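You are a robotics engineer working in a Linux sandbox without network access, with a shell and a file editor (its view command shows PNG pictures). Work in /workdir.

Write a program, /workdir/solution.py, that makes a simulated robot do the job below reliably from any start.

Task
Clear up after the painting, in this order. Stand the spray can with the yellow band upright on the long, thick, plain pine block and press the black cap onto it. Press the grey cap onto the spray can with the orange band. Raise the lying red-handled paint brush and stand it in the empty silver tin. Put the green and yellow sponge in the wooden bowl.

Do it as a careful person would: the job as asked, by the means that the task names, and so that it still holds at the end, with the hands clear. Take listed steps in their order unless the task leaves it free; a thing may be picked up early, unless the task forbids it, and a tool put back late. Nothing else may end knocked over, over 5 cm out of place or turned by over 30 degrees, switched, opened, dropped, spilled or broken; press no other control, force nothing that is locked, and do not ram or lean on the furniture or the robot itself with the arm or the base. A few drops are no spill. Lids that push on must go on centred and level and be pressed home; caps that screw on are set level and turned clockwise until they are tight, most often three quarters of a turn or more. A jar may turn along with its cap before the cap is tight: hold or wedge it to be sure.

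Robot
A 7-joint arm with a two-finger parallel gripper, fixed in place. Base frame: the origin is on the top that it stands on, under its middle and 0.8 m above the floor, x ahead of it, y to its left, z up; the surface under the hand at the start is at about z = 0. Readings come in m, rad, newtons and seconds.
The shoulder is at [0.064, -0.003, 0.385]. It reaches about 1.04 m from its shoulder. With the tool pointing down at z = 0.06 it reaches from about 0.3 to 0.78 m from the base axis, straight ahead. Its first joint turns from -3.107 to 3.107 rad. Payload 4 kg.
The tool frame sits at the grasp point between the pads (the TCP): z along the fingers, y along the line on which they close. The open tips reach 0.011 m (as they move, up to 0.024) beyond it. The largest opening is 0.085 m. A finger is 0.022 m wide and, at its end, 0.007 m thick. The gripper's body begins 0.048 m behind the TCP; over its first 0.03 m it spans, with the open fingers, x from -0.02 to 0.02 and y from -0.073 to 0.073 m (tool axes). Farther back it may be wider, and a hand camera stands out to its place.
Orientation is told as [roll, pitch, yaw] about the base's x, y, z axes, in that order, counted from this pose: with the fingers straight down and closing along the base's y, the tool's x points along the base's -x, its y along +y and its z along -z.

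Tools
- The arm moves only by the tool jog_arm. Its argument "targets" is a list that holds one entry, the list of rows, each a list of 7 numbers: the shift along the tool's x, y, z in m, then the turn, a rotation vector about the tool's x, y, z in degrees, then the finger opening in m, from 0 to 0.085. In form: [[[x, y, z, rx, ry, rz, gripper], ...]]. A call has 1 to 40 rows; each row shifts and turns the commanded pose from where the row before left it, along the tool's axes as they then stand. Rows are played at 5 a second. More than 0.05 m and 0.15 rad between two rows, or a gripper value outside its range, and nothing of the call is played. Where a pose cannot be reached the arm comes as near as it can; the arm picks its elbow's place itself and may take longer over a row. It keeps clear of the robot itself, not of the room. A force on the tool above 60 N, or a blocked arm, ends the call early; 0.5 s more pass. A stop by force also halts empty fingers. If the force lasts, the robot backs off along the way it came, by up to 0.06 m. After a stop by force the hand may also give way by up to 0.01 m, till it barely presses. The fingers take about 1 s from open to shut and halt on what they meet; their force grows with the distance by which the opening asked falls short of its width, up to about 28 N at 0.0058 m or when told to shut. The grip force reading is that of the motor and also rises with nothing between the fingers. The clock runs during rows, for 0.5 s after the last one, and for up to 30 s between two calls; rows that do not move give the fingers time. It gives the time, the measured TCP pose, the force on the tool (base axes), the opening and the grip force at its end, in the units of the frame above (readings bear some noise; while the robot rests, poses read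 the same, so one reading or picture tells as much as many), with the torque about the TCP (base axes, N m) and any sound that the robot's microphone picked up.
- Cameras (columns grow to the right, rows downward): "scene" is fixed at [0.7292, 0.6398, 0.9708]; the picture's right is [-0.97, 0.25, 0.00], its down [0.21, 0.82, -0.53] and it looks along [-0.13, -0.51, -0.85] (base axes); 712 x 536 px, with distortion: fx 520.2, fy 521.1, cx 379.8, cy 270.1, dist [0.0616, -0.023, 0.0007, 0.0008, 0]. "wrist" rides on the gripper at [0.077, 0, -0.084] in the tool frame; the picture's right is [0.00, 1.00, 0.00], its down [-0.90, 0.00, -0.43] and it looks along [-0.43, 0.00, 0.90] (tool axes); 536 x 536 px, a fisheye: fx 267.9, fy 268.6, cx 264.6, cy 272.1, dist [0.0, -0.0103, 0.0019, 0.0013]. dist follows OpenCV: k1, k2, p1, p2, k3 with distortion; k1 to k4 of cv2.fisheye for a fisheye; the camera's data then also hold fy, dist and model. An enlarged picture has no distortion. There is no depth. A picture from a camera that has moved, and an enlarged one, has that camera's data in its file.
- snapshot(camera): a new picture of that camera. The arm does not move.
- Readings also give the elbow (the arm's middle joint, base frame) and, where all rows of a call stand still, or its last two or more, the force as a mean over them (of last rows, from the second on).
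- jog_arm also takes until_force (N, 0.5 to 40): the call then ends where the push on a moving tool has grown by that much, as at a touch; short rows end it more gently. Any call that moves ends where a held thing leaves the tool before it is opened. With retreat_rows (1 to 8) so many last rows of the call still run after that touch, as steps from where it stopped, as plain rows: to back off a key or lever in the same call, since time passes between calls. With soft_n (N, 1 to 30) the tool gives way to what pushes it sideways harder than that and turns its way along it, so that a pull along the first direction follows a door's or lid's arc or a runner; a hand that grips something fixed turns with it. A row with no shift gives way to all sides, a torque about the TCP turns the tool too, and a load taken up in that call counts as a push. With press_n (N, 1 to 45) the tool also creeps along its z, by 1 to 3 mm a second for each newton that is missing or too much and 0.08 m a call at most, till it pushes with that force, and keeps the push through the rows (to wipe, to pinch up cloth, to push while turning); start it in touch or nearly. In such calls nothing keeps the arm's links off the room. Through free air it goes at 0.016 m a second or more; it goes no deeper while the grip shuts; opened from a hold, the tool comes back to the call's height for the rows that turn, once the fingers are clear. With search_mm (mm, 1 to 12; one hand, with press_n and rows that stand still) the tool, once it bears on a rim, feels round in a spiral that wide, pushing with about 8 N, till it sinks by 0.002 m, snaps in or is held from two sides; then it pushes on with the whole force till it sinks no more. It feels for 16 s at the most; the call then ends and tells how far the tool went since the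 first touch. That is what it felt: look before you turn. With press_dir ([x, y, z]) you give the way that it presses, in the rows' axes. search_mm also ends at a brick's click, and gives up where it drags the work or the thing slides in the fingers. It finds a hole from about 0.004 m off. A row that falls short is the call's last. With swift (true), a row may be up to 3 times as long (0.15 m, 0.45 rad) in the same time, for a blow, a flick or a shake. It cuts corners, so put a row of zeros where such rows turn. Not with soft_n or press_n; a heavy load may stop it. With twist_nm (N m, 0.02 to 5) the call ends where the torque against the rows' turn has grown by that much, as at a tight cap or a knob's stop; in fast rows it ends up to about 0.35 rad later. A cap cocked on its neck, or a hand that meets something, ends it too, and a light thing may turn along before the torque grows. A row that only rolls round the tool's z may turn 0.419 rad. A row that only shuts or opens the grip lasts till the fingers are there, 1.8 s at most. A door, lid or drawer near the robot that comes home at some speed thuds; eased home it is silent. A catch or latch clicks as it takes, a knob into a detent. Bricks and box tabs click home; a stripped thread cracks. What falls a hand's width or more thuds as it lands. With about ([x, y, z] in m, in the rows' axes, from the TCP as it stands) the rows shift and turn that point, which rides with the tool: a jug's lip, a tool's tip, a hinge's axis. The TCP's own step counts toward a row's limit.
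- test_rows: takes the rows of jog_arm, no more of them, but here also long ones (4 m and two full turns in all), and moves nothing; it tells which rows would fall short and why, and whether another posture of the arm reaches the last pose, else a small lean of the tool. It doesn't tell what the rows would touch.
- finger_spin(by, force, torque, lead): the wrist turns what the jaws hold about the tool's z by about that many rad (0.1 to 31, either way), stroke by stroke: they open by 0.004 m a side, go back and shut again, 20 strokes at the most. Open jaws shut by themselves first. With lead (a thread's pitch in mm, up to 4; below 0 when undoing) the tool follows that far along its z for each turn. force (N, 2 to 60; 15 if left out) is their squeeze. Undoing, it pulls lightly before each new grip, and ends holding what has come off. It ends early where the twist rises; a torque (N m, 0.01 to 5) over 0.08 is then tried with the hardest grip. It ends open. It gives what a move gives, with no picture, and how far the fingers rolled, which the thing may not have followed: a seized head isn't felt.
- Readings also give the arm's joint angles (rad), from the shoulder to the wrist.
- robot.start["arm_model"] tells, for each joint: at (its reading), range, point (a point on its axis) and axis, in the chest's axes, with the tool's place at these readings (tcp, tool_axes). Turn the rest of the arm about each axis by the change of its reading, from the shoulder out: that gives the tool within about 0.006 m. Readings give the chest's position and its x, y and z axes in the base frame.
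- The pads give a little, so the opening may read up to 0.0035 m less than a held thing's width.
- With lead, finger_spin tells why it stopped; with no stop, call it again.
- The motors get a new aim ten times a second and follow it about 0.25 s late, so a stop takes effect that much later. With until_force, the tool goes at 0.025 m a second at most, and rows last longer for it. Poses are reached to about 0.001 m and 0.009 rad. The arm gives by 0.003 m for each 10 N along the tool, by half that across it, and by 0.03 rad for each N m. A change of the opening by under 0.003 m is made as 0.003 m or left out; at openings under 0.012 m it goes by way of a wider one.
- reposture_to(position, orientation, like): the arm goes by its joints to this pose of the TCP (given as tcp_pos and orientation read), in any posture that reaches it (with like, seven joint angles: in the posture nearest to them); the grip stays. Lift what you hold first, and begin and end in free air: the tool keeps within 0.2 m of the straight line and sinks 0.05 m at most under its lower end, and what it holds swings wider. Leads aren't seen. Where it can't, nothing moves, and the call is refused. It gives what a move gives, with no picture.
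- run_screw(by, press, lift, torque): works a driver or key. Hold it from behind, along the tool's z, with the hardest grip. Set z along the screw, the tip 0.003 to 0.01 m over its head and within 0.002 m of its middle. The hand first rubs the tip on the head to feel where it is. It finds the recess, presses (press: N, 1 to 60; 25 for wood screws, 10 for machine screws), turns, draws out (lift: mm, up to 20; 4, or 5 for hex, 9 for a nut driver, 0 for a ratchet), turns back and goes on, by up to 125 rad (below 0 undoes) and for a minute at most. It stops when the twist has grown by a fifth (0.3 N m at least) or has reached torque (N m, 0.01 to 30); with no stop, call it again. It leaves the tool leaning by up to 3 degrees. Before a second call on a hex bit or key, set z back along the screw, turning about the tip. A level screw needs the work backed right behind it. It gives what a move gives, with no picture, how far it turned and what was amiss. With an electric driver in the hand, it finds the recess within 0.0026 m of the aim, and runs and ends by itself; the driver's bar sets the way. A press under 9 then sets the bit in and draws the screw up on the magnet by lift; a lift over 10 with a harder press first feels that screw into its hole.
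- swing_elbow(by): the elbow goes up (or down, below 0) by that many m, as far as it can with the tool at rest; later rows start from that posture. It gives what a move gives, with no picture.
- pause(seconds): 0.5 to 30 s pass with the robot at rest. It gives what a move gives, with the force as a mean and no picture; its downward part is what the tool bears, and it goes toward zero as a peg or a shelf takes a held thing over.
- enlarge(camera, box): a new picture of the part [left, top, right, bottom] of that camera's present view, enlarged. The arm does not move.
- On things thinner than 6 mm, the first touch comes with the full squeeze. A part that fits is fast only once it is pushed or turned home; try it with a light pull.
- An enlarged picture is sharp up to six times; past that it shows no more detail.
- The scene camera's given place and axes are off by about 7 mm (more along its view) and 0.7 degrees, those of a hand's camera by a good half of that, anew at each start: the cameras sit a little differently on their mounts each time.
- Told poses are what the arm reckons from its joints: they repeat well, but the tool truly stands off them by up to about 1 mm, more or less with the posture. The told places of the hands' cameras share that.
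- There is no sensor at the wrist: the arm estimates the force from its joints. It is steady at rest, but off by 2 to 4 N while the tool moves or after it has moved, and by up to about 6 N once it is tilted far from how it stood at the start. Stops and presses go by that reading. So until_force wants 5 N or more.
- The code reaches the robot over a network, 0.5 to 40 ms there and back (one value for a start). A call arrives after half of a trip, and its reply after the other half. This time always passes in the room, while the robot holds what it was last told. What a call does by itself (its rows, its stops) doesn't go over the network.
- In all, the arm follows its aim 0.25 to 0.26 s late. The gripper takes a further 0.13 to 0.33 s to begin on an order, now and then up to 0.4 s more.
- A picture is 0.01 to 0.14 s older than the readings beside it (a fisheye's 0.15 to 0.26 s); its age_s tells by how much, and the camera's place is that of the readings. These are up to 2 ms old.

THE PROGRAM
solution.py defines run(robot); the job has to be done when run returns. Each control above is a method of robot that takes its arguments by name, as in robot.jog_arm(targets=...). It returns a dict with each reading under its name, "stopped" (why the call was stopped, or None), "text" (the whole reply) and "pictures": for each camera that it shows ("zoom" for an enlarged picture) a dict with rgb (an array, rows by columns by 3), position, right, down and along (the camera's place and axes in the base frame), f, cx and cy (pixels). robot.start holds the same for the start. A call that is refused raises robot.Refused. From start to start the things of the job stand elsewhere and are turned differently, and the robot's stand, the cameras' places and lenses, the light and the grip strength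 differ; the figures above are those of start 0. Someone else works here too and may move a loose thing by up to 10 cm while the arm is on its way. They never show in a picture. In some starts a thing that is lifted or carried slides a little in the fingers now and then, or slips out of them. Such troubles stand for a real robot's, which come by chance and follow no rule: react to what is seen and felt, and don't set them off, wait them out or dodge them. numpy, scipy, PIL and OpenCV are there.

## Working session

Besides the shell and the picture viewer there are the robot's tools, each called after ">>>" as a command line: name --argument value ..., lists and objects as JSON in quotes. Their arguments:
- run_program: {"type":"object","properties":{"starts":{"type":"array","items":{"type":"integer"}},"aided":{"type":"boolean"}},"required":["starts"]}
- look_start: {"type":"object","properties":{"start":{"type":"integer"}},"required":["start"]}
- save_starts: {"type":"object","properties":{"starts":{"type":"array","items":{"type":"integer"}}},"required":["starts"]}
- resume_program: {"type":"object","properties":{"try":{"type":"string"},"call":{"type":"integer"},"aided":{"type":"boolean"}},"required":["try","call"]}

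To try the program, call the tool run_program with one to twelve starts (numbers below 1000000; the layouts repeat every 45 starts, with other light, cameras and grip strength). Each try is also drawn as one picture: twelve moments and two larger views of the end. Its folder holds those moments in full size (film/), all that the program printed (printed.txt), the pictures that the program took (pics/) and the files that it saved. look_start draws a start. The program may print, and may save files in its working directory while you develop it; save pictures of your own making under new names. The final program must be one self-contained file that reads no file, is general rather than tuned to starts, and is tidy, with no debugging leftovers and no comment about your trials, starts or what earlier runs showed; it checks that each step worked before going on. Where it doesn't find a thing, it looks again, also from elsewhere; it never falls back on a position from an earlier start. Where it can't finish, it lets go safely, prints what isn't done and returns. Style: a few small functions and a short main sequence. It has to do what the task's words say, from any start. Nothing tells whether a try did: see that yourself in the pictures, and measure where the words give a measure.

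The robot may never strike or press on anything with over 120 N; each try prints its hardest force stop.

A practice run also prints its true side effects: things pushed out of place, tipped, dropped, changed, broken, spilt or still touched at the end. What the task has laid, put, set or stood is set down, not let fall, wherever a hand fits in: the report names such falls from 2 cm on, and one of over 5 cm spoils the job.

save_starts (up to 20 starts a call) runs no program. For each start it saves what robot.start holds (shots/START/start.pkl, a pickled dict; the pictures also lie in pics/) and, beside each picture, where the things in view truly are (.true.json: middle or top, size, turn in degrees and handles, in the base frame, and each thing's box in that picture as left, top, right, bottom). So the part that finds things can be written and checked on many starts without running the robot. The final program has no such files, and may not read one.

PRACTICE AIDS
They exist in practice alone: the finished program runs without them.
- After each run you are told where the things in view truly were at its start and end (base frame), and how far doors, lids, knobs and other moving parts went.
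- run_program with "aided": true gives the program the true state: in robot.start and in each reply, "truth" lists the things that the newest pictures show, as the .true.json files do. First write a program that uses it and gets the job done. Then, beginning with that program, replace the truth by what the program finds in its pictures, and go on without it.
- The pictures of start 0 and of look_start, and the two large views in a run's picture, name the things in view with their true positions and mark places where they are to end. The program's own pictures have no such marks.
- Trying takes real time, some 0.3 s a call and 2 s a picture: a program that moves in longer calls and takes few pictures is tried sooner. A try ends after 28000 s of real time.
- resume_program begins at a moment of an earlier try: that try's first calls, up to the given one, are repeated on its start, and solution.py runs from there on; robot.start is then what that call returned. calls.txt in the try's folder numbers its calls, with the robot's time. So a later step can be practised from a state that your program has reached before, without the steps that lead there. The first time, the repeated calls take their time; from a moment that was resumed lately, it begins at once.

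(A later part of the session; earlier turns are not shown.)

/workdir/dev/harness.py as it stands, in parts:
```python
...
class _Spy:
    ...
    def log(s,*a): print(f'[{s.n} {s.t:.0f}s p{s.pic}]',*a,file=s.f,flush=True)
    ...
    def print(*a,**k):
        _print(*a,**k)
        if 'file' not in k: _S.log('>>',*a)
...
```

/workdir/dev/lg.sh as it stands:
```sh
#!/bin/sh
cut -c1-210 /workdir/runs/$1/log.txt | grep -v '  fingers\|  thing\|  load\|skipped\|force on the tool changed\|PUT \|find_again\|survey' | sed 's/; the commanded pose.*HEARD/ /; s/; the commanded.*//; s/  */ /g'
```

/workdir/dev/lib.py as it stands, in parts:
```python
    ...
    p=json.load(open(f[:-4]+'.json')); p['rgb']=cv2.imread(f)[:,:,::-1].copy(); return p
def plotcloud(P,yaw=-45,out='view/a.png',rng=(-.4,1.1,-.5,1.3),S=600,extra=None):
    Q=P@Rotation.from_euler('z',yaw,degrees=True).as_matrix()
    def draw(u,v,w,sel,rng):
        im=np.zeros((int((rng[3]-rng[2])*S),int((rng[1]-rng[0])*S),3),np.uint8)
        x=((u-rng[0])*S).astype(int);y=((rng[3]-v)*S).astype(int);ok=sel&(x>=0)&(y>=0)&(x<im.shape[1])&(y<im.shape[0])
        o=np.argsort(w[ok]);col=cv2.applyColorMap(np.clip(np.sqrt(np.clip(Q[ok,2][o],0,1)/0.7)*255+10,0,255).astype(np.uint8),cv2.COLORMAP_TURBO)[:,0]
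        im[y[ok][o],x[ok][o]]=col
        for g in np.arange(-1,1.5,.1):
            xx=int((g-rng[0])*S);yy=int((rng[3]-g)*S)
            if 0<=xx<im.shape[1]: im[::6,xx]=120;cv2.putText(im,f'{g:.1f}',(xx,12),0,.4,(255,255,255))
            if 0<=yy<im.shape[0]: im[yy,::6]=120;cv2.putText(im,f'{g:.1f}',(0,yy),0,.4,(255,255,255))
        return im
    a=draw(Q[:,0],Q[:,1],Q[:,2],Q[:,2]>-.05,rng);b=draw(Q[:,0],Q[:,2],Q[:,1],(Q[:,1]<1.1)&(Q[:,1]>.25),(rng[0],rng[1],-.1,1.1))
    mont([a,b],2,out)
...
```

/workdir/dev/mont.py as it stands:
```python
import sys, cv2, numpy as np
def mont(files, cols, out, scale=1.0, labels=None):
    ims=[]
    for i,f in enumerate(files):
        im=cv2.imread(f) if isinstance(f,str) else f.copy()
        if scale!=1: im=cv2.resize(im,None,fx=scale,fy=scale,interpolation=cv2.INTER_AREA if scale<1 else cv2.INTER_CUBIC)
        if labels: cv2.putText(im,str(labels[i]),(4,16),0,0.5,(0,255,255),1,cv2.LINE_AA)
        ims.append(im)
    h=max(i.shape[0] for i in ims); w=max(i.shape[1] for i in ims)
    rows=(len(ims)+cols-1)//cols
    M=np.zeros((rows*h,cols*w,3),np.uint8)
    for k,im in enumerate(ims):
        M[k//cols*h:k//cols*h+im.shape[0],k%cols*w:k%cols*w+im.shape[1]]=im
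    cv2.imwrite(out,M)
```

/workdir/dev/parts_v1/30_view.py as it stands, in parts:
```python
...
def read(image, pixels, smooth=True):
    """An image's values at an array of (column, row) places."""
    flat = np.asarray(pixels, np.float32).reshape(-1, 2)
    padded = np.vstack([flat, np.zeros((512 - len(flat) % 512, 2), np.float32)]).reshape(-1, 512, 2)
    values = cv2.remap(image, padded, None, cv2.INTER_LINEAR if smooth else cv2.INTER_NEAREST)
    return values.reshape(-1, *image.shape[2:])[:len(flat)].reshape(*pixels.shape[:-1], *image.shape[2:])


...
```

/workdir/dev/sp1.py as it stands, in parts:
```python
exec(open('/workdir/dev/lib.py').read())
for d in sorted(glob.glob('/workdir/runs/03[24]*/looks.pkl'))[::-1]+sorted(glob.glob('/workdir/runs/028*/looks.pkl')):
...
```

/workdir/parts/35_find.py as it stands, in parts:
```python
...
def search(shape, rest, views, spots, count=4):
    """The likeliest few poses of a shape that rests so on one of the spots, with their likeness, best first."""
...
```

>>> run_program --starts '[133,134,135,136,146,137,138,139]' --aided true

```text
start 133: the program ran to its end; ended at 504 s after 412 calls; force stops 0; side effects: none; picture: runs/039_start133/film.png
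truly, at the start (base frame, m): black spray paint can middle [0.761, 0.675, 0.089], turned 166.0 degrees; pine offcut middle [0.285, 0.353, 0.019], turned -82.0 degrees; gray primer spray can middle [0.467, 0.238, 0.089], turned 106.0 degrees; paint brush middle [0.584, 0.375, 0.008], turned 52.0 degrees; brush tin middle [0.991, 0.085, 0.055], turned 78.0 degrees; sponge middle [0.771, 0.281, 0.016]; wooden candy bowl middle [0.561, -0.154, 0.031], turned 53.0 degrees; rear clamp handle middle [0.528, -0.229, 0.24], turned to -0.0 degrees (shut -288.0, open 3600.0); wooden handscrew clamp middle [0.368, -0.248, 0.236], turned -135.0 degrees; handscrew jaw middle [0.306, -0.181, 0.236], slid to -0.0 (shut -0.004, open 0.05); wood shavings middle [0.377, -0.267, 0.264], turned -128.0 degrees; wood shavings middle [0.303, -0.22, 0.265], turned -129.0 degrees; wood shavings middle [0.287, -0.205, 0.264], turned -131.0 degrees; front clamp handle middle [0.24, -0.096, 0.24], turned to -0.0 degrees (shut -288.0, open 3600.0); wood shavings middle [0.276, -0.229, 0.265], turned -116.0 degrees; wood shavings middle [0.275, -0.261, 0.265], turned -114.0 degrees
truly, at the end (base frame, m): black spray paint can middle [0.289, 0.348, 0.127], turned -130.0 degrees; pine offcut middle [0.285, 0.353, 0.019], turned -82.0 degrees; gray primer spray can middle [0.466, 0.235, 0.089], turned 105.0 degrees; paint brush middle [0.989, 0.083, 0.114], turned -16.0 degrees; brush tin middle [0.991, 0.085, 0.055], turned 78.0 degrees; sponge middle [0.562, -0.152, 0.038]; wooden candy bowl middle [0.562, -0.151, 0.031], turned 53.0 degrees; rear clamp handle middle [0.528, -0.229, 0.24], turned to -0.0 degrees (shut -288.0, open 3600.0); thin twist bit middle [0.728, -0.049, 0.058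], turned -135.0 degrees; thick twist bit middle [0.757, -0.021, 0.058], turned -135.0 degrees; bit stand middle [0.742, -0.035, 0.023], turned -135.0 degrees; medium forstner bit middle [0.785, 0.007, 0.058], turned -135.0 degrees; wooden handscrew clamp middle [0.368, -0.248, 0.236], turned -135.0 degrees; large forstner bit middle [0.813, 0.036, 0.058], turned -135.0 degrees; marked pine slat middle [0.728, 0.12, 0.01], turned -135.0 degrees; handscrew jaw middle [0.306, -0.181, 0.236], slid to -0.0 (shut -0.004, open 0.05)
truly, parts that move: rear clamp handle turns from -288 (shut) to 3600 (open) degrees: -0 at the start, -0 to -0 on the way, -0 at the end; handscrew jaw slides from -4 (shut) to 50 (open) mm: -0 at the start, -0 to -0 on the way, -0 at the end; front clamp handle turns from -288 (shut) to 3600 (open) degrees: -0 at the start, -0 to -0 on the way, -0 at the end; shop light switch turns from -25 (shut) to 25 (open) degrees: 25 at the start, 25 to 25 on the way, 25 at the end; paint cupboard door turns from 0 (shut) to 110 (open) degrees: 0 at the start, 0 to 0 on the way, 0 at the end; chuck sleeve turns from 0 (shut) to 120 (open) degrees: 0 at the start, 0 to 0 on the way, 0 at the end

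start 134: the program ran to its end; ended at 526 s after 426 calls; force stops 0; side effects: none; picture: runs/039_start134/film.png
truly, at the start (base frame, m): black spray paint can middle [0.652, 0.689, 0.089], turned -47.0 degrees; pine offcut middle [0.235, 0.25, 0.019], turned -45.0 degrees; gray primer spray can middle [0.361, 0.268, 0.089], turned 49.0 degrees; paint brush middle [0.628, 0.28, 0.008], turned -129.0 degrees; brush tin middle [0.818, 0.062, 0.055], turned 131.0 degrees; sponge middle [0.766, 0.236, 0.016]; wooden candy bowl middle [0.482, -0.247, 0.031], turned -46.0 degrees; rear clamp handle middle [0.458, -0.3, 0.24], turned to -0.0 degrees (shut -288.0, open 3600.0); thin twist bit middle [0.658, -0.12, 0.058], turned -135.0 degrees; medium forstner bit middle [0.714, -0.064, 0.058], turned -135.0 degrees; thick twist bit middle [0.686, -0.092, 0.058], turned -135.0 degrees; large forstner bit middle [0.742, -0.035, 0.058], turned -135.0 degrees; wooden handscrew clamp middle [0.297, -0.319, 0.236], turned -135.0 degrees; bit stand middle [0.672, -0.106, 0.023], turned -135.0 degrees; lid middle [0.368, -0.028, 0.026], turned -135.0 degrees; handscrew jaw middle [0.235, -0.252, 0.236], slid to -0.0 (shut -0.004, open 0.05)
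truly, at the end (base frame, m): black spray paint can middle [0.238, 0.249, 0.127], turned 27.0 degrees; pine offcut middle [0.235, 0.25, 0.019], turned -45.0 degrees; gray primer spray can middle [0.361, 0.268, 0.089], turned 48.0 degrees; paint brush middle [0.84, 0.061, 0.106], turned 178.0 degrees; brush tin middle [0.817, 0.062, 0.055], turned 130.0 degrees; sponge middle [0.483, -0.25, 0.039]; wooden candy bowl middle [0.482, -0.247, 0.031], turned -46.0 degrees; rear clamp handle middle [0.458, -0.3, 0.24], turned to -0.0 degrees (shut -288.0, open 3600.0); thin twist bit middle [0.658, -0.12, 0.058], turned -135.0 degrees; thick twist bit middle [0.686, -0.092, 0.058], turned -135.0 degrees; bit stand middle [0.672, -0.106, 0.023], turned -135.0 degrees; wooden handscrew clamp middle [0.297, -0.319, 0.236], turned -135.0 degrees; medium forstner bit middle [0.714, -0.064, 0.058], turned -135.0 degrees; large forstner bit middle [0.742, -0.035, 0.058], turned -135.0 degrees; handscrew jaw middle [0.235, -0.252, 0.236], slid to -0.0 (shut -0.004, open 0.05); marked pine slat middle [0.658, 0.05, 0.01], turned -135.0 degrees
truly, parts that move: rear clamp handle turns from -288 (shut) to 3600 (open) degrees: -0 at the start, -0 to -0 on the way, -0 at the end; handscrew jaw slides from -4 (shut) to 50 (open) mm: -0 at the start, -0 to -0 on the way, -0 at the end; paint cupboard door turns from 0 (shut) to 110 (open) degrees: 0 at the start, 0 to 0 on the way, 0 at the end; shop light switch turns from -25 (shut) to 25 (open) degrees: 25 at the start, 25 to 25 on the way, 25 at the end; front clamp handle turns from -288 (shut) to 3600 (open) degrees: -0 at the start, -0 to -0 on the way, -0 at the end
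grey cap: things have moved

start 135: the program ran to its end; ended at 512 s after 397 calls; force stops 0; side effects: none; picture: runs/039_start135/film.png
truly, at the start (base frame, m): black spray paint can middle [0.699, 0.458, 0.089], turned 22.0 degrees; pine offcut middle [0.429, 0.397, 0.019], turned -43.0 degrees; gray primer spray can middle [0.465, 0.127, 0.089], turned 159.0 degrees; paint brush middle [0.64, 0.258, 0.008], turned -56.0 degrees; brush tin middle [1.057, 0.009, 0.055], turned 133.0 degrees; sponge middle [0.805, 0.29, 0.016]; wooden candy bowl middle [0.428, -0.138, 0.031], turned -44.0 degrees
truly, at the end (base frame, m): black spray paint can middle [0.432, 0.397, 0.127], turned 8.0 degrees; pine offcut middle [0.429, 0.397, 0.019], turned -43.0 degrees; gray primer spray can middle [0.466, 0.126, 0.089], turned 158.0 degrees; paint brush middle [1.059, 0.009, 0.114], turned 0.0 degrees; brush tin middle [1.057, 0.009, 0.055], turned 133.0 degrees; sponge middle [0.429, -0.138, 0.037]; wooden candy bowl middle [0.428, -0.138, 0.031], turned -44.0 degrees; rear clamp handle middle [0.493, -0.265, 0.24], turned to -0.0 degrees (shut -288.0, open 3600.0); lid middle [0.466, 0.126, 0.173], turned -106.0 degrees; wooden handscrew clamp middle [0.332, -0.284, 0.236], turned -135.0 degrees; thin twist bit middle [0.693, -0.085, 0.058], turned -135.0 degrees; handscrew jaw middle [0.27, -0.216, 0.236], slid to -0.0 (shut -0.004, open 0.05); thick twist bit middle [0.721, -0.056, 0.058], turned -135.0 degrees; bit stand middle [0.707, -0.071, 0.023], turned -135.0 degrees; medium forstner bit middle [0.75, -0.028, 0.058], turned -135.0 degrees; front clamp handle middle [0.205, -0.131, 0.24], turned to -0.0 degrees (shut -288.0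, open 3600.0)
truly, parts that move: paint cupboard door turns from 0 (shut) to 110 (open) degrees: 0 at the start, 0 to 0 on the way, 0 at the end; front clamp handle turns from -288 (shut) to 3600 (open) degrees: -0 at the start, -0 to -0 on the way, -0 at the end; rear clamp handle turns from -288 (shut) to 3600 (open) degrees: -0 at the start, -0 to -0 on the way, -0 at the end; handscrew jaw slides from -4 (shut) to 50 (open) mm: -0 at the start, -0 to -0 on the way, -0 at the end; shop light switch turns from -25 (shut) to 25 (open) degrees: 25 at the start, 25 to 25 on the way, 25 at the end; chuck sleeve turns from 0 (shut) to 120 (open) degrees: 0 at the start, 0 to 0 on the way, 0 at the end; drill power switch turns from -22 (shut) to 22 (open) degrees: -22 at the start, -22 to -22 on the way, -22 at the end

start 136: the program ran to its end; ended at 524 s after 428 calls; force stops 0; side effects: none; picture: runs/039_start136/film.png
truly, at the start (base frame, m): black spray paint can middle [0.735, 0.583, 0.089], turned 130.0 degrees; pine offcut middle [0.326, 0.357, 0.019], turned 7.0 degrees; gray primer spray can middle [0.438, 0.028, 0.089], turned -160.0 degrees; paint brush middle [0.523, 0.226, 0.008], turned -59.0 degrees; brush tin middle [1.013, 0.047, 0.055], turned -117.0 degrees; sponge middle [0.723, 0.405, 0.016]; wooden candy bowl middle [0.495, -0.099, 0.031], turned -135.0 degrees
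truly, at the end (base frame, m): black spray paint can middle [0.323, 0.355, 0.127], turned -180.0 degrees; pine offcut middle [0.326, 0.357, 0.019], turned 7.0 degrees; gray primer spray can middle [0.438, 0.029, 0.089], turned -160.0 degrees; paint brush middle [1.035, 0.05, 0.106], turned -173.0 degrees; brush tin middle [1.012, 0.046, 0.055], turned -117.0 degrees; sponge middle [0.494, -0.1, 0.037]; wooden candy bowl middle [0.495, -0.101, 0.031], turned -135.0 degrees; lid middle [0.438, 0.029, 0.173], turned -135.0 degrees; rear clamp handle middle [0.458, -0.3, 0.24], turned to -0.0 degrees (shut -288.0, open 3600.0); thin twist bit middle [0.658, -0.12, 0.058], turned -135.0 degrees; thick twist bit middle [0.686, -0.092, 0.058], turned -135.0 degrees; bit stand middle [0.672, -0.106, 0.023], turned -135.0 degrees; medium forstner bit middle [0.714, -0.064, 0.058], turned -135.0 degrees; wooden handscrew clamp middle [0.297, -0.319, 0.236], turned -135.0 degrees; large forstner bit middle [0.742, -0.035, 0.058], turned -135.0 degrees; marked pine slat middle [0.658, 0.049, 0.01], turned -135.0 degrees
truly, parts that move: paint cupboard door turns from 0 (shut) to 110 (open) degrees: 0 at the start, 0 to 0 on the way, 0 at the end; shop light switch turns from -25 (shut) to 25 (open) degrees: 25 at the start, 25 to 25 on the way, 25 at the end; front clamp handle turns from -288 (shut) to 3600 (open) degrees: -0 at the start, -0 to -0 on the way, -0 at the end; handscrew jaw slides from -4 (shut) to 50 (open) mm: -0 at the start, -0 to -0 on the way, -0 at the end; rear clamp handle turns from -288 (shut) to 3600 (open) degrees: -0 at the start, -0 to -0 on the way, -0 at the end; sanding drawer slides from 0 (shut) to 360 (open) mm: 0 at the start, 0 to 0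 on the way, 0 at the end
brush: things have moved

start 146: the program ran to its end; ended at 551 s after 428 calls; force stops 0; side effects: none; picture: runs/039_start146/film.png
truly, at the start (base frame, m): black spray paint can middle [0.496, 0.588, 0.089], turned -5.0 degrees; pine offcut middle [0.228, 0.275, 0.019], turned 50.0 degrees; gray primer spray can middle [0.491, 0.357, 0.089], turned 10.0 degrees; paint brush middle [0.637, 0.165, 0.008], turned 58.0 degrees; brush tin middle [0.904, 0.063, 0.055], turned -138.0 degrees; sponge middle [0.689, 0.54, 0.016]; wooden candy bowl middle [0.571, -0.174, 0.031], turned -141.0 degrees
truly, at the end (base frame, m): black spray paint can middle [0.229, 0.276, 0.127], turned 60.0 degrees; pine offcut middle [0.228, 0.275, 0.019], turned 50.0 degrees; gray primer spray can middle [0.492, 0.355, 0.089], turned 10.0 degrees; paint brush middle [0.886, 0.078, 0.106], turned -41.0 degrees; brush tin middle [0.905, 0.063, 0.055], turned -139.0 degrees; sponge middle [0.573, -0.175, 0.037]; wooden candy bowl middle [0.571, -0.175, 0.031], turned -142.0 degrees; rear clamp handle middle [0.528, -0.229, 0.24], turned to -0.0 degrees (shut -288.0, open 3600.0); thin twist bit middle [0.728, -0.049, 0.058], turned -135.0 degrees; thick twist bit middle [0.757, -0.021, 0.058], turned -135.0 degrees; bit stand middle [0.742, -0.035, 0.023], turned -135.0 degrees; medium forstner bit middle [0.785, 0.007, 0.058], turned -135.0 degrees; wooden handscrew clamp middle [0.368, -0.248, 0.236], turned -135.0 degrees; large forstner bit middle [0.813, 0.036, 0.058], turned -135.0 degrees; handscrew jaw middle [0.306, -0.181, 0.236], slid to -0.0 (shut -0.004, open 0.05); marked pine slat middle [0.728, 0.12, 0.01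], turned -135.0 degrees
truly, parts that move: paint cupboard door turns from 0 (shut) to 110 (open) degrees: 0 at the start, 0 to 0 on the way, 0 at the end; front clamp handle turns from -288 (shut) to 3600 (open) degrees: -0 at the start, -0 to -0 on the way, -0 at the end; handscrew jaw slides from -4 (shut) to 50 (open) mm: -0 at the start, -0 to -0 on the way, -0 at the end; rear clamp handle turns from -288 (shut) to 3600 (open) degrees: -0 at the start, -0 to -0 on the way, -0 at the end; shop light switch turns from -25 (shut) to 25 (open) degrees: 25 at the start, 25 to 25 on the way, 25 at the end; sanding drawer slides from 0 (shut) to 360 (open) mm: 0 at the start, 0 to 0 on the way, 0 at the end

start 137: the program ran to its end; ended at 564 s after 446 calls; force stops 0; side effects: none; picture: runs/039_start137/film.png
truly, at the start (base frame, m): black spray paint can middle [0.722, 0.6, 0.089], turned 40.0 degrees; pine offcut middle [0.297, 0.283, 0.019], turned 164.0 degrees; gray primer spray can middle [0.509, 0.009, 0.089], turned -79.0 degrees; paint brush middle [0.542, 0.34, 0.008], turned 119.0 degrees; brush tin middle [1.052, 0.078, 0.055], turned 96.0 degrees; sponge middle [0.767, 0.265, 0.016]; wooden candy bowl middle [0.426, -0.266, 0.031], turned -18.0 degrees; lid middle [0.368, -0.028, 0.026], turned -135.0 degrees; lid middle [0.297, 0.057, 0.026], turned -135.0 degrees; front clamp handle middle [0.169, -0.166, 0.24], turned to -0.0 degrees (shut -288.0, open 3600.0); rear clamp handle middle [0.458, -0.3, 0.24], turned to -0.0 degrees (shut -288.0, open 3600.0); marked pine slat middle [0.658, 0.05, 0.01], turned -135.0 degrees; medium forstner bit middle [0.714, -0.064, 0.058], turned -135.0 degrees; handscrew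 jaw middle [0.235, -0.252, 0.236], slid to -0.0 (shut -0.004, open 0.05); thin twist bit middle [0.658, -0.12, 0.058], turned -135.0 degrees; large forstner bit middle [0.742, -0.035, 0.058], turned -135.0 degrees
truly, at the end (base frame, m): black spray paint can middle [0.299, 0.283, 0.127], turned 95.0 degrees; pine offcut middle [0.297, 0.283, 0.019], turned 164.0 degrees; gray primer spray can middle [0.51, 0.007, 0.089], turned -79.0 degrees; paint brush middle [1.075, 0.077, 0.106], turned 177.0 degrees; brush tin middle [1.052, 0.078, 0.055], turned 96.0 degrees; sponge middle [0.425, -0.267, 0.039]; wooden candy bowl middle [0.426, -0.266, 0.031], turned -18.0 degrees; thin twist bit middle [0.658, -0.12, 0.058], turned -135.0 degrees; lid middle [0.51, 0.007, 0.173], turned -131.0 degrees; thick twist bit middle [0.686, -0.092, 0.058], turned -135.0 degrees; bit stand middle [0.672, -0.106, 0.023], turned -135.0 degrees; rear clamp handle middle [0.458, -0.3, 0.24], turned to -0.0 degrees (shut -288.0, open 3600.0); medium forstner bit middle [0.714, -0.064, 0.058], turned -135.0 degrees; large forstner bit middle [0.742, -0.035, 0.058], turned -135.0 degrees; marked pine slat middle [0.658, 0.05, 0.01], turned -135.0 degrees; wooden handscrew clamp middle [0.297, -0.319, 0.236], turned -135.0 degrees
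truly, parts that move: front clamp handle turns from -288 (shut) to 3600 (open) degrees: -0 at the start, -0 to -0 on the way, -0 at the end; rear clamp handle turns from -288 (shut) to 3600 (open) degrees: -0 at the start, -0 to -0 on the way, -0 at the end; handscrew jaw slides from -4 (shut) to 50 (open) mm: -0 at the start, -0 to -0 on the way, -0 at the end; paint cupboard door turns from 0 (shut) to 110 (open) degrees: 0 at the start, 0 to 0 on the way, 0 at the end; shop light switch turns from -25 (shut) to 25 (open) degrees: 25 at the start, 25 to 25 on the way, 25 at the end; sanding drawer slides from 0 (shut) to 360 (open) mm: 0 at the start, 0 to 0 on the way, 0 at the end
yellow can: things have moved

start 138: the program ran to its end; ended at 535 s after 433 calls; force stops 0; side effects: none; picture: runs/039_start138/film.png
truly, at the start (base frame, m): black spray paint can middle [0.585, 0.68, 0.089], turned -65.0 degrees; pine offcut middle [0.246, 0.31, 0.019], turned 84.0 degrees; gray primer spray can middle [0.535, 0.306, 0.089], turned -168.0 degrees; paint brush middle [0.63, 0.207, 0.008], turned 28.0 degrees; brush tin middle [0.889, 0.086, 0.055], turned -179.0 degrees; sponge middle [0.8, 0.298, 0.016]; wooden candy bowl middle [0.542, -0.032, 0.031], turned 50.0 degrees; front clamp handle middle [0.205, -0.131, 0.24], turned to -0.0 degrees (shut -288.0, open 3600.0); rear clamp handle middle [0.493, -0.265, 0.24], turned to -0.0 degrees (shut -288.0, open 3600.0); handscrew jaw middle [0.27, -0.216, 0.236], slid to -0.0 (shut -0.004, open 0.05); lid middle [0.403, 0.007, 0.026], turned -135.0 degrees; lid middle [0.332, 0.092, 0.026], turned -135.0 degrees; wooden handscrew clamp middle [0.332, -0.284, 0.236], turned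 -135.0 degrees; wood shavings middle [0.251, -0.24, 0.264], turned -131.0 degrees; wood shavings middle [0.268, -0.255, 0.265], turned -129.0 degrees; wood shavings middle [0.342, -0.302, 0.264], turned -128.0 degrees
truly, at the end (base frame, m): black spray paint can middle [0.246, 0.311, 0.127], turned -2.0 degrees; pine offcut middle [0.246, 0.31, 0.019], turned 84.0 degrees; gray primer spray can middle [0.535, 0.306, 0.089], turned -168.0 degrees; paint brush middle [0.89, 0.085, 0.114], turned -46.0 degrees; brush tin middle [0.889, 0.086, 0.055], turned -179.0 degrees; sponge middle [0.543, -0.035, 0.037]; wooden candy bowl middle [0.543, -0.033, 0.031], turned 50.0 degrees; thin twist bit middle [0.693, -0.085, 0.058], turned -135.0 degrees; thick twist bit middle [0.721, -0.056, 0.058], turned -135.0 degrees; rear clamp handle middle [0.493, -0.265, 0.24], turned to -0.0 degrees (shut -288.0, open 3600.0); medium forstner bit middle [0.75, -0.028, 0.058], turned -135.0 degrees; bit stand middle [0.707, -0.071, 0.023], turned -135.0 degrees; marked pine slat middle [0.693, 0.085, 0.01], turned -135.0 degrees; large forstner bit middle [0.778, 0.0, 0.058], turned -135.0 degrees; wooden handscrew clamp middle [0.332, -0.284, 0.236], turned -135.0 degrees; handscrew jaw middle [0.27, -0.216, 0.236], slid to -0.0 (shut -0.004, open 0.05)
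truly, parts that move: front clamp handle turns from -288 (shut) to 3600 (open) degrees: -0 at the start, -0 to -0 on the way, -0 at the end; rear clamp handle turns from -288 (shut) to 3600 (open) degrees: -0 at the start, -0 to -0 on the way, -0 at the end; handscrew jaw slides from -4 (shut) to 50 (open) mm: -0 at the start, -0 to -0 on the way, -0 at the end; shop light switch turns from -25 (shut) to 25 (open) degrees: 25 at the start, 25 to 25 on the way, 25 at the end; paint cupboard door turns from 0 (shut) to 110 (open) degrees: 0 at the start, 0 to 0 on the way, 0 at the end; marking drawer slides from 0 (shut) to 360 (open) mm: 0 at the start, 0 to 0 on the way, 0 at the end; sanding drawer slides from 0 (shut) to 360 (open) mm: 0 at the start, 0 to 0 on the way, 0 at the end

start 139: the program ran to its end; ended at 509 s after 415 calls; force stops 0; side effects: none; picture: runs/039_start139/film.png
truly, at the start (base frame, m): black spray paint can middle [0.621, 0.543, 0.089], turned 174.0 degrees; pine offcut middle [0.402, 0.394, 0.019], turned -118.0 degrees; gray primer spray can middle [0.44, 0.243, 0.089], turned -53.0 degrees; paint brush middle [0.59, 0.3, 0.008], turned 102.0 degrees; brush tin middle [0.966, 0.126, 0.055], turned -147.0 degrees; sponge middle [0.729, 0.439, 0.016]; wooden candy bowl middle [0.444, -0.168, 0.031], turned 127.0 degrees
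truly, at the end (base frame, m): black spray paint can middle [0.403, 0.394, 0.127], turned 148.0 degrees; pine offcut middle [0.402, 0.394, 0.019], turned -118.0 degrees; gray primer spray can middle [0.441, 0.241, 0.089], turned -53.0 degrees; paint brush middle [0.942, 0.125, 0.106], turned 2.0 degrees; brush tin middle [0.966, 0.126, 0.055], turned -147.0 degrees; sponge middle [0.442, -0.173, 0.038]; wooden candy bowl middle [0.442, -0.172, 0.031], turned 127.0 degrees; rear clamp handle middle [0.493, -0.265, 0.24], turned to -0.0 degrees (shut -288.0, open 3600.0); wooden handscrew clamp middle [0.332, -0.284, 0.236], turned -135.0 degrees; thin twist bit middle [0.693, -0.085, 0.058], turned -135.0 degrees; handscrew jaw middle [0.27, -0.216, 0.236], slid to -0.0 (shut -0.004, open 0.05); thick twist bit middle [0.721, -0.056, 0.058], turned -135.0 degrees; bit stand middle [0.707, -0.071, 0.023], turned -135.0 degrees; medium forstner bit middle [0.75, -0.028, 0.058], turned -135.0 degrees; wood shavings middle [0.268, -0.255, 0.265], turned -129.0 degrees; wood shavings middle [0.251, -0.24, 0.264], turned -131.0 degrees
truly, parts that move: front clamp handle turns from -288 (shut) to 3600 (open) degrees: -0 at the start, -0 to -0 on the way, -0 at the end; shop light switch turns from -25 (shut) to 25 (open) degrees: 25 at the start, 25 to 25 on the way, 25 at the end; paint cupboard door turns from 0 (shut) to 110 (open) degrees: 0 at the start, 0 to 0 on the way, 0 at the end; handscrew jaw slides from -4 (shut) to 50 (open) mm: -0 at the start, -0 to -0 on the way, -0 at the end; rear clamp handle turns from -288 (shut) to 3600 (open) degrees: -0 at the start, -0 to -0 on the way, -0 at the end; sanding drawer slides from 0 (shut) to 360 (open) mm: 0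 at the start, 0 to 0 on the way, 0 at the end
```

```bash
cd /workdir && for r in runs/039*; do echo $r $(grep -c snap $r/log.txt) $(grep 'found .* cap' $r/log.txt | sed 's/.*found \(.*\) cap \([0-9.]*\).*err/\1 \2/' | tr -s ' ' | cut -c1-34); done; cat > dev/ends.py <<'E'
exec(open('/workdir/dev/lib.py').read())
ims=[]
for d in sorted(glob.glob(f'/workdir/runs/{sys.argv[1]}_*')):
    f=sorted(glob.glob(d+'/film/*.png'))[-1];im=cv2.imread(f);im=cv2.resize(im,(533,333));cv2.putText(im,d.split('/')[-1],(5,18),0,.6,(255,255,255),2);ims.append(im)
mont(ims,3,'view/a.png')
E
python dev/ends.py 039
```

```text
runs/039_start133 2 black 0.69 [ 0.3 -1.6 -1.2] [ 0.04 grey 0.74 [ 0.1 -1.1 -1.5] [ 0. -0
runs/039_start134 2 black 0.67 [ 1.1 -0. -1. ] [-0.06 grey 0.67 [ 0.9 -0.5 -1.9] [0.06 0
runs/039_start135 2 black 0.69 [ 0.6 -0.2 -1.7] [-0.04 grey 0.66 [ 0.2 0.3 -1.7] [-0.02 0
runs/039_start136 2 black 0.65 [-0. -0.2 -0.2] [-0.03 grey 0.70 [ 0.2 -1. -1.8] [-0.02 0
runs/039_start137 2 black 0.64 [-0.2 0.4 0.5] [-0.07 0 grey 0.74 [-0.1 -1.1 -2.1] [ 0.05
runs/039_start138 2 black 0.71 [-1.1 -2. -3. ] [ 0.04 grey 0.69 [-0.9 -0.9 -2.2] [0.01 0
runs/039_start139 2 black 0.67 [-1.1 -1.3 -1.7] [0. 0. grey 0.69 [-1.7 -1.2 -1.7] [-0.01
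runs/039_start146 2 black 0.65 [-0.7 -1.7 -2. ] [-0. 0 grey 0.64 [ 0.1 -0.8 -1.7] [-0.02
```

View /workdir/view/a.png

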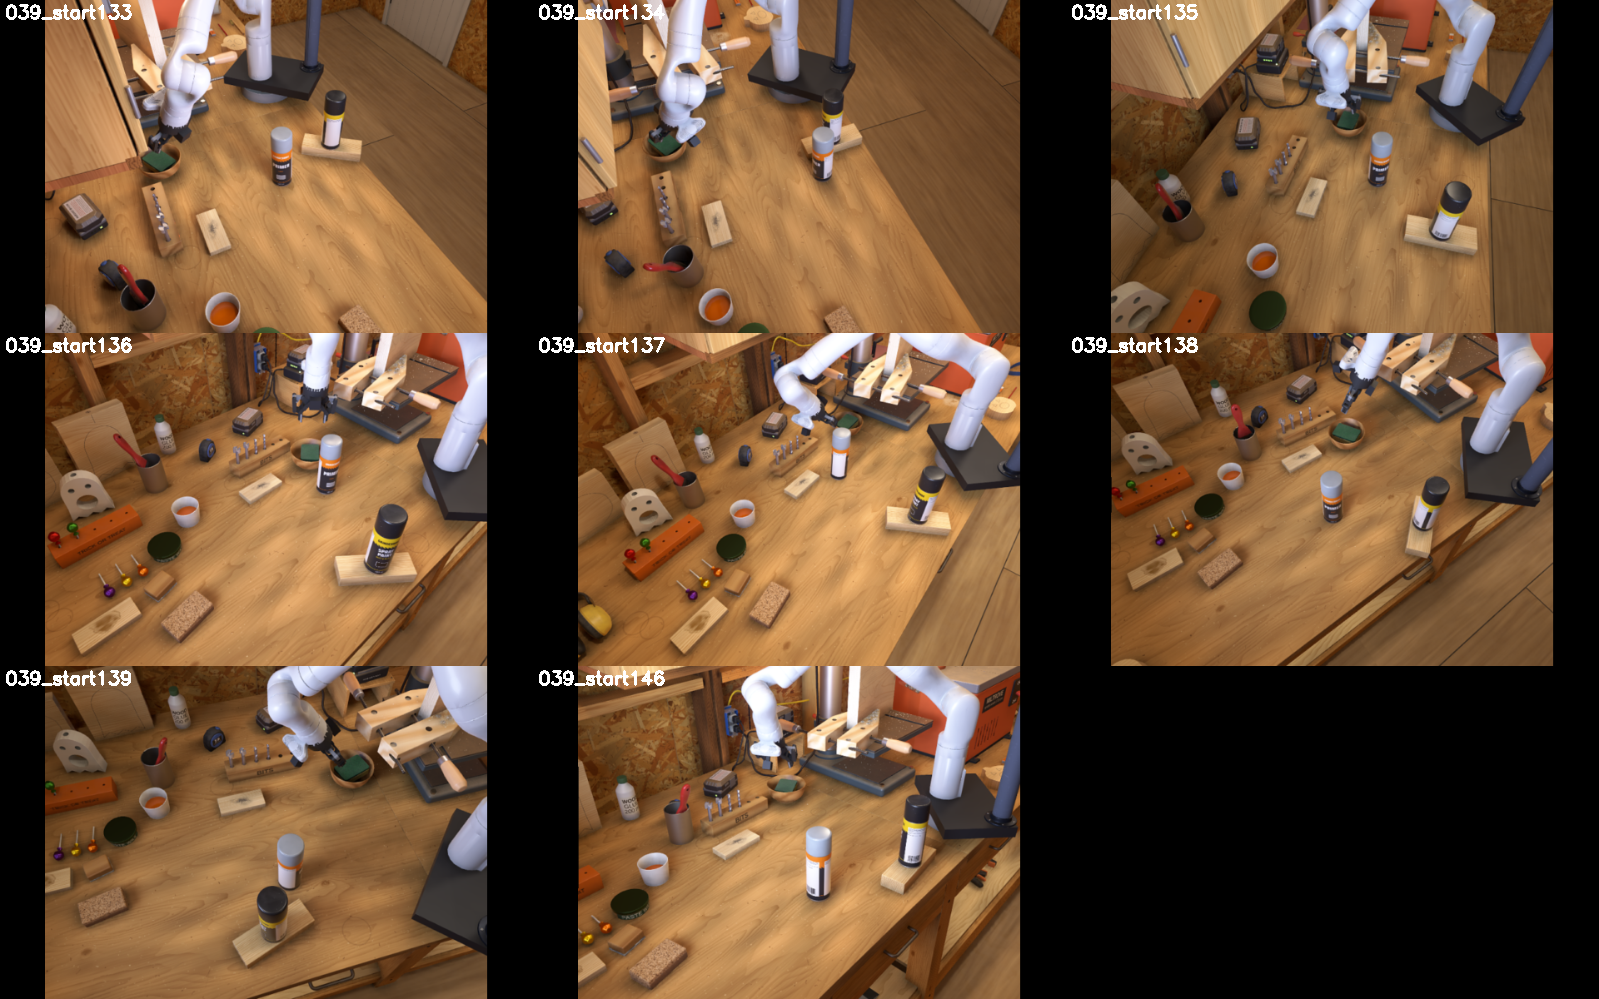

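```bash
cd /workdir && python - <<'E'
import glob,re,numpy as np
for f in sorted(glob.glob('runs/0[23]*/log.txt')):
    if int(f[5:8])<23: continue
    last=None
    for l in open(f):
        m=re.search(r'\[(\d+) (\d+)s.*BRING (.*?) (block|yellow can|orange can|tin|bowl|None) .*\[(.*)\]',l)
        if m: last=m
        k=re.search(r'\[(\d+) (\d+)s.*LOST (.*) \[(.*)\]',l)
        if k:
            p=np.array(k[4].split(),float)
            if last and last[3]==k[3] and int(k[1])-int(last[1])<45: print(f[5:17],k[3],'to',last[4],'dist',round(np.linalg.norm((p-np.array(last[5].split(),float))[:2]),2),'z',p[2],'dt',int(k[2])-int(last[2]))
            else: print(f[5:17],k[3],'at lift',p[2])
E
awk 'length>120{print FILENAME": "FNR": "length}' parts/*
```

```text
023_start97/ brush to tin dist 0.0 z 0.237 dt 34
024_start104 black cap to yellow can dist 0.19 z 0.106 dt 5
024_start104 brush to tin dist 0.3 z 0.064 dt 5
024_start105 yellow can to block dist 0.0 z 0.211 dt 8
025_start105 brush at lift 0.06
025_start109 brush to tin dist 0.24 z 0.075 dt 5
034_start122 brush to tin dist 0.34 z 0.114 dt 11
034_start122 brush at lift 0.046
034_start125 brush to tin dist 0.25 z 0.08 dt 5
034_start125 brush to tin dist 0.2 z 0.149 dt 8
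034_start128 black cap to yellow can dist 0.14 z 0.104 dt 4
parts/25_shape.py: 50: 121
parts/30_view.py: 91: 122
parts/35_find.py: 45: 122
parts/35_find.py: 108: 123
parts/60_plan.py: 172: 122
```

```bash
cd /workdir && dev/lg.sh 023_start97 | grep -A12 -B4 'LOST' | cut -c1-170; ls runs/023_start97; dev/lg.sh 024_start105 | grep -A8 -B4 'LOST' | cut -c1-170
```

```text
[499 634s p171] BRING brush tin 1.18 [ 0.975 -0.014 0.149]
[529 667s p183] jog_arm STOP stopped in row 2: the held thing left the tool None [-2. 0.8 0.3] [ 0.9708 -0.0153 0.2371] 0.0
[529 667s p183] >> brush: stopped in row 2: the held thing left the tool
[529 667s p183] RECOVER [ 0.971 -0.015 0.237]
[530 668s p183] LOST brush [ 0.971 -0.015 0.237]
[537 677s p185] near tin 0.58 err [-0.1 -0.3 0. ] [0. 0. 1.]
[537 677s p185] found tin 0.55/0.58/0.44 shown 1.0/1.0 err [-0.1 -0.3 0. ] [0. 0. 1.]
[540 679s p187] near brush 0.34 err [ 2.5 1.2 -0.5] [0. 0. 1.]
[547 692s p189] near brush 0.33 err [ 2.3 1. -0.5] [0. 0. 1.]
[584 750s p200] near brush 0.38 err [ 2.2 0.7 -0.5] [0. 0. 1.]
[591 762s p202] near brush 0.38 err [ 1.9 0.8 -0.5] [0. 0. 1.]
[600 781s p204] near brush 0.3 err [-276.9 -224.5 -0.5] [0. 0. 1.]
[609 798s p206] near brush 0.31 err [-268.7 -205.9 -0.5] [0. 0. 1.]
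[609 798s p206] found brush 0.36/0.36/0.32 shown 1.0/1.0 err [ 1.9 0.8 -0.5] [0. 0. 1.]
[609 798s p206] >> brush: no way to take it
[609 798s p206] RECOVER [ 0.712 -0.08 0.194]
[618 816s p208] near brush 0.37 err [ 1.9 1.3 -0.5] [0. 0. 1.]
calls.txt
film
film.png
log.txt
looks.pkl
pics
printed.txt
room.pkl
solution.py
[133 179s p42] BRING yellow can block 0.49 [0.424 0.348 0.145]
[139 185s p44] reposture_to STOP the held thing left the tool None [ 0.6 -1.1 1. ] [0.4245 0.3501 0.2118] 0.0
[139 185s p44] >> yellow can: the held thing left the tool
[139 185s p44] RECOVER [0.424 0.35 0.212]
[140 187s p44] LOST yellow can [0.424 0.35 0.211]
[144 198s p44] REFUSED reposture_to [ 1.43 0.25 0. 2.36 1.15 0.61 -2.18] it found no way there; nothing moved
[148 201s p46] near block 0.52 err [ 0.7 -0.9 0. ] [0. 0. 1.]
[148 201s p46] found block 0.49/0.47/0.45 shown 1.0/1.0 err [ 0.7 -0.9 0. ] [0. 0. 1.]
[151 203s p48] near yellow can 0.21 err [-95.9 10.7 -29. ] [-1. 0. 0.]
[156 212s p50] near yellow can 0.22 err [-95.8 10.9 -29. ] [-1. 0. 0.]
[161 222s p52] near yellow can 0.22 err [-90.8 7.2 -29. ] [-1. 0. 0.]
[167 236s p54] near yellow can 0.22 err [-90.8 7.1 -29. ] [-1. 0. 0.]
[206 301s p64] >> yellow can: the yellow can is nowhere to be seen
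```

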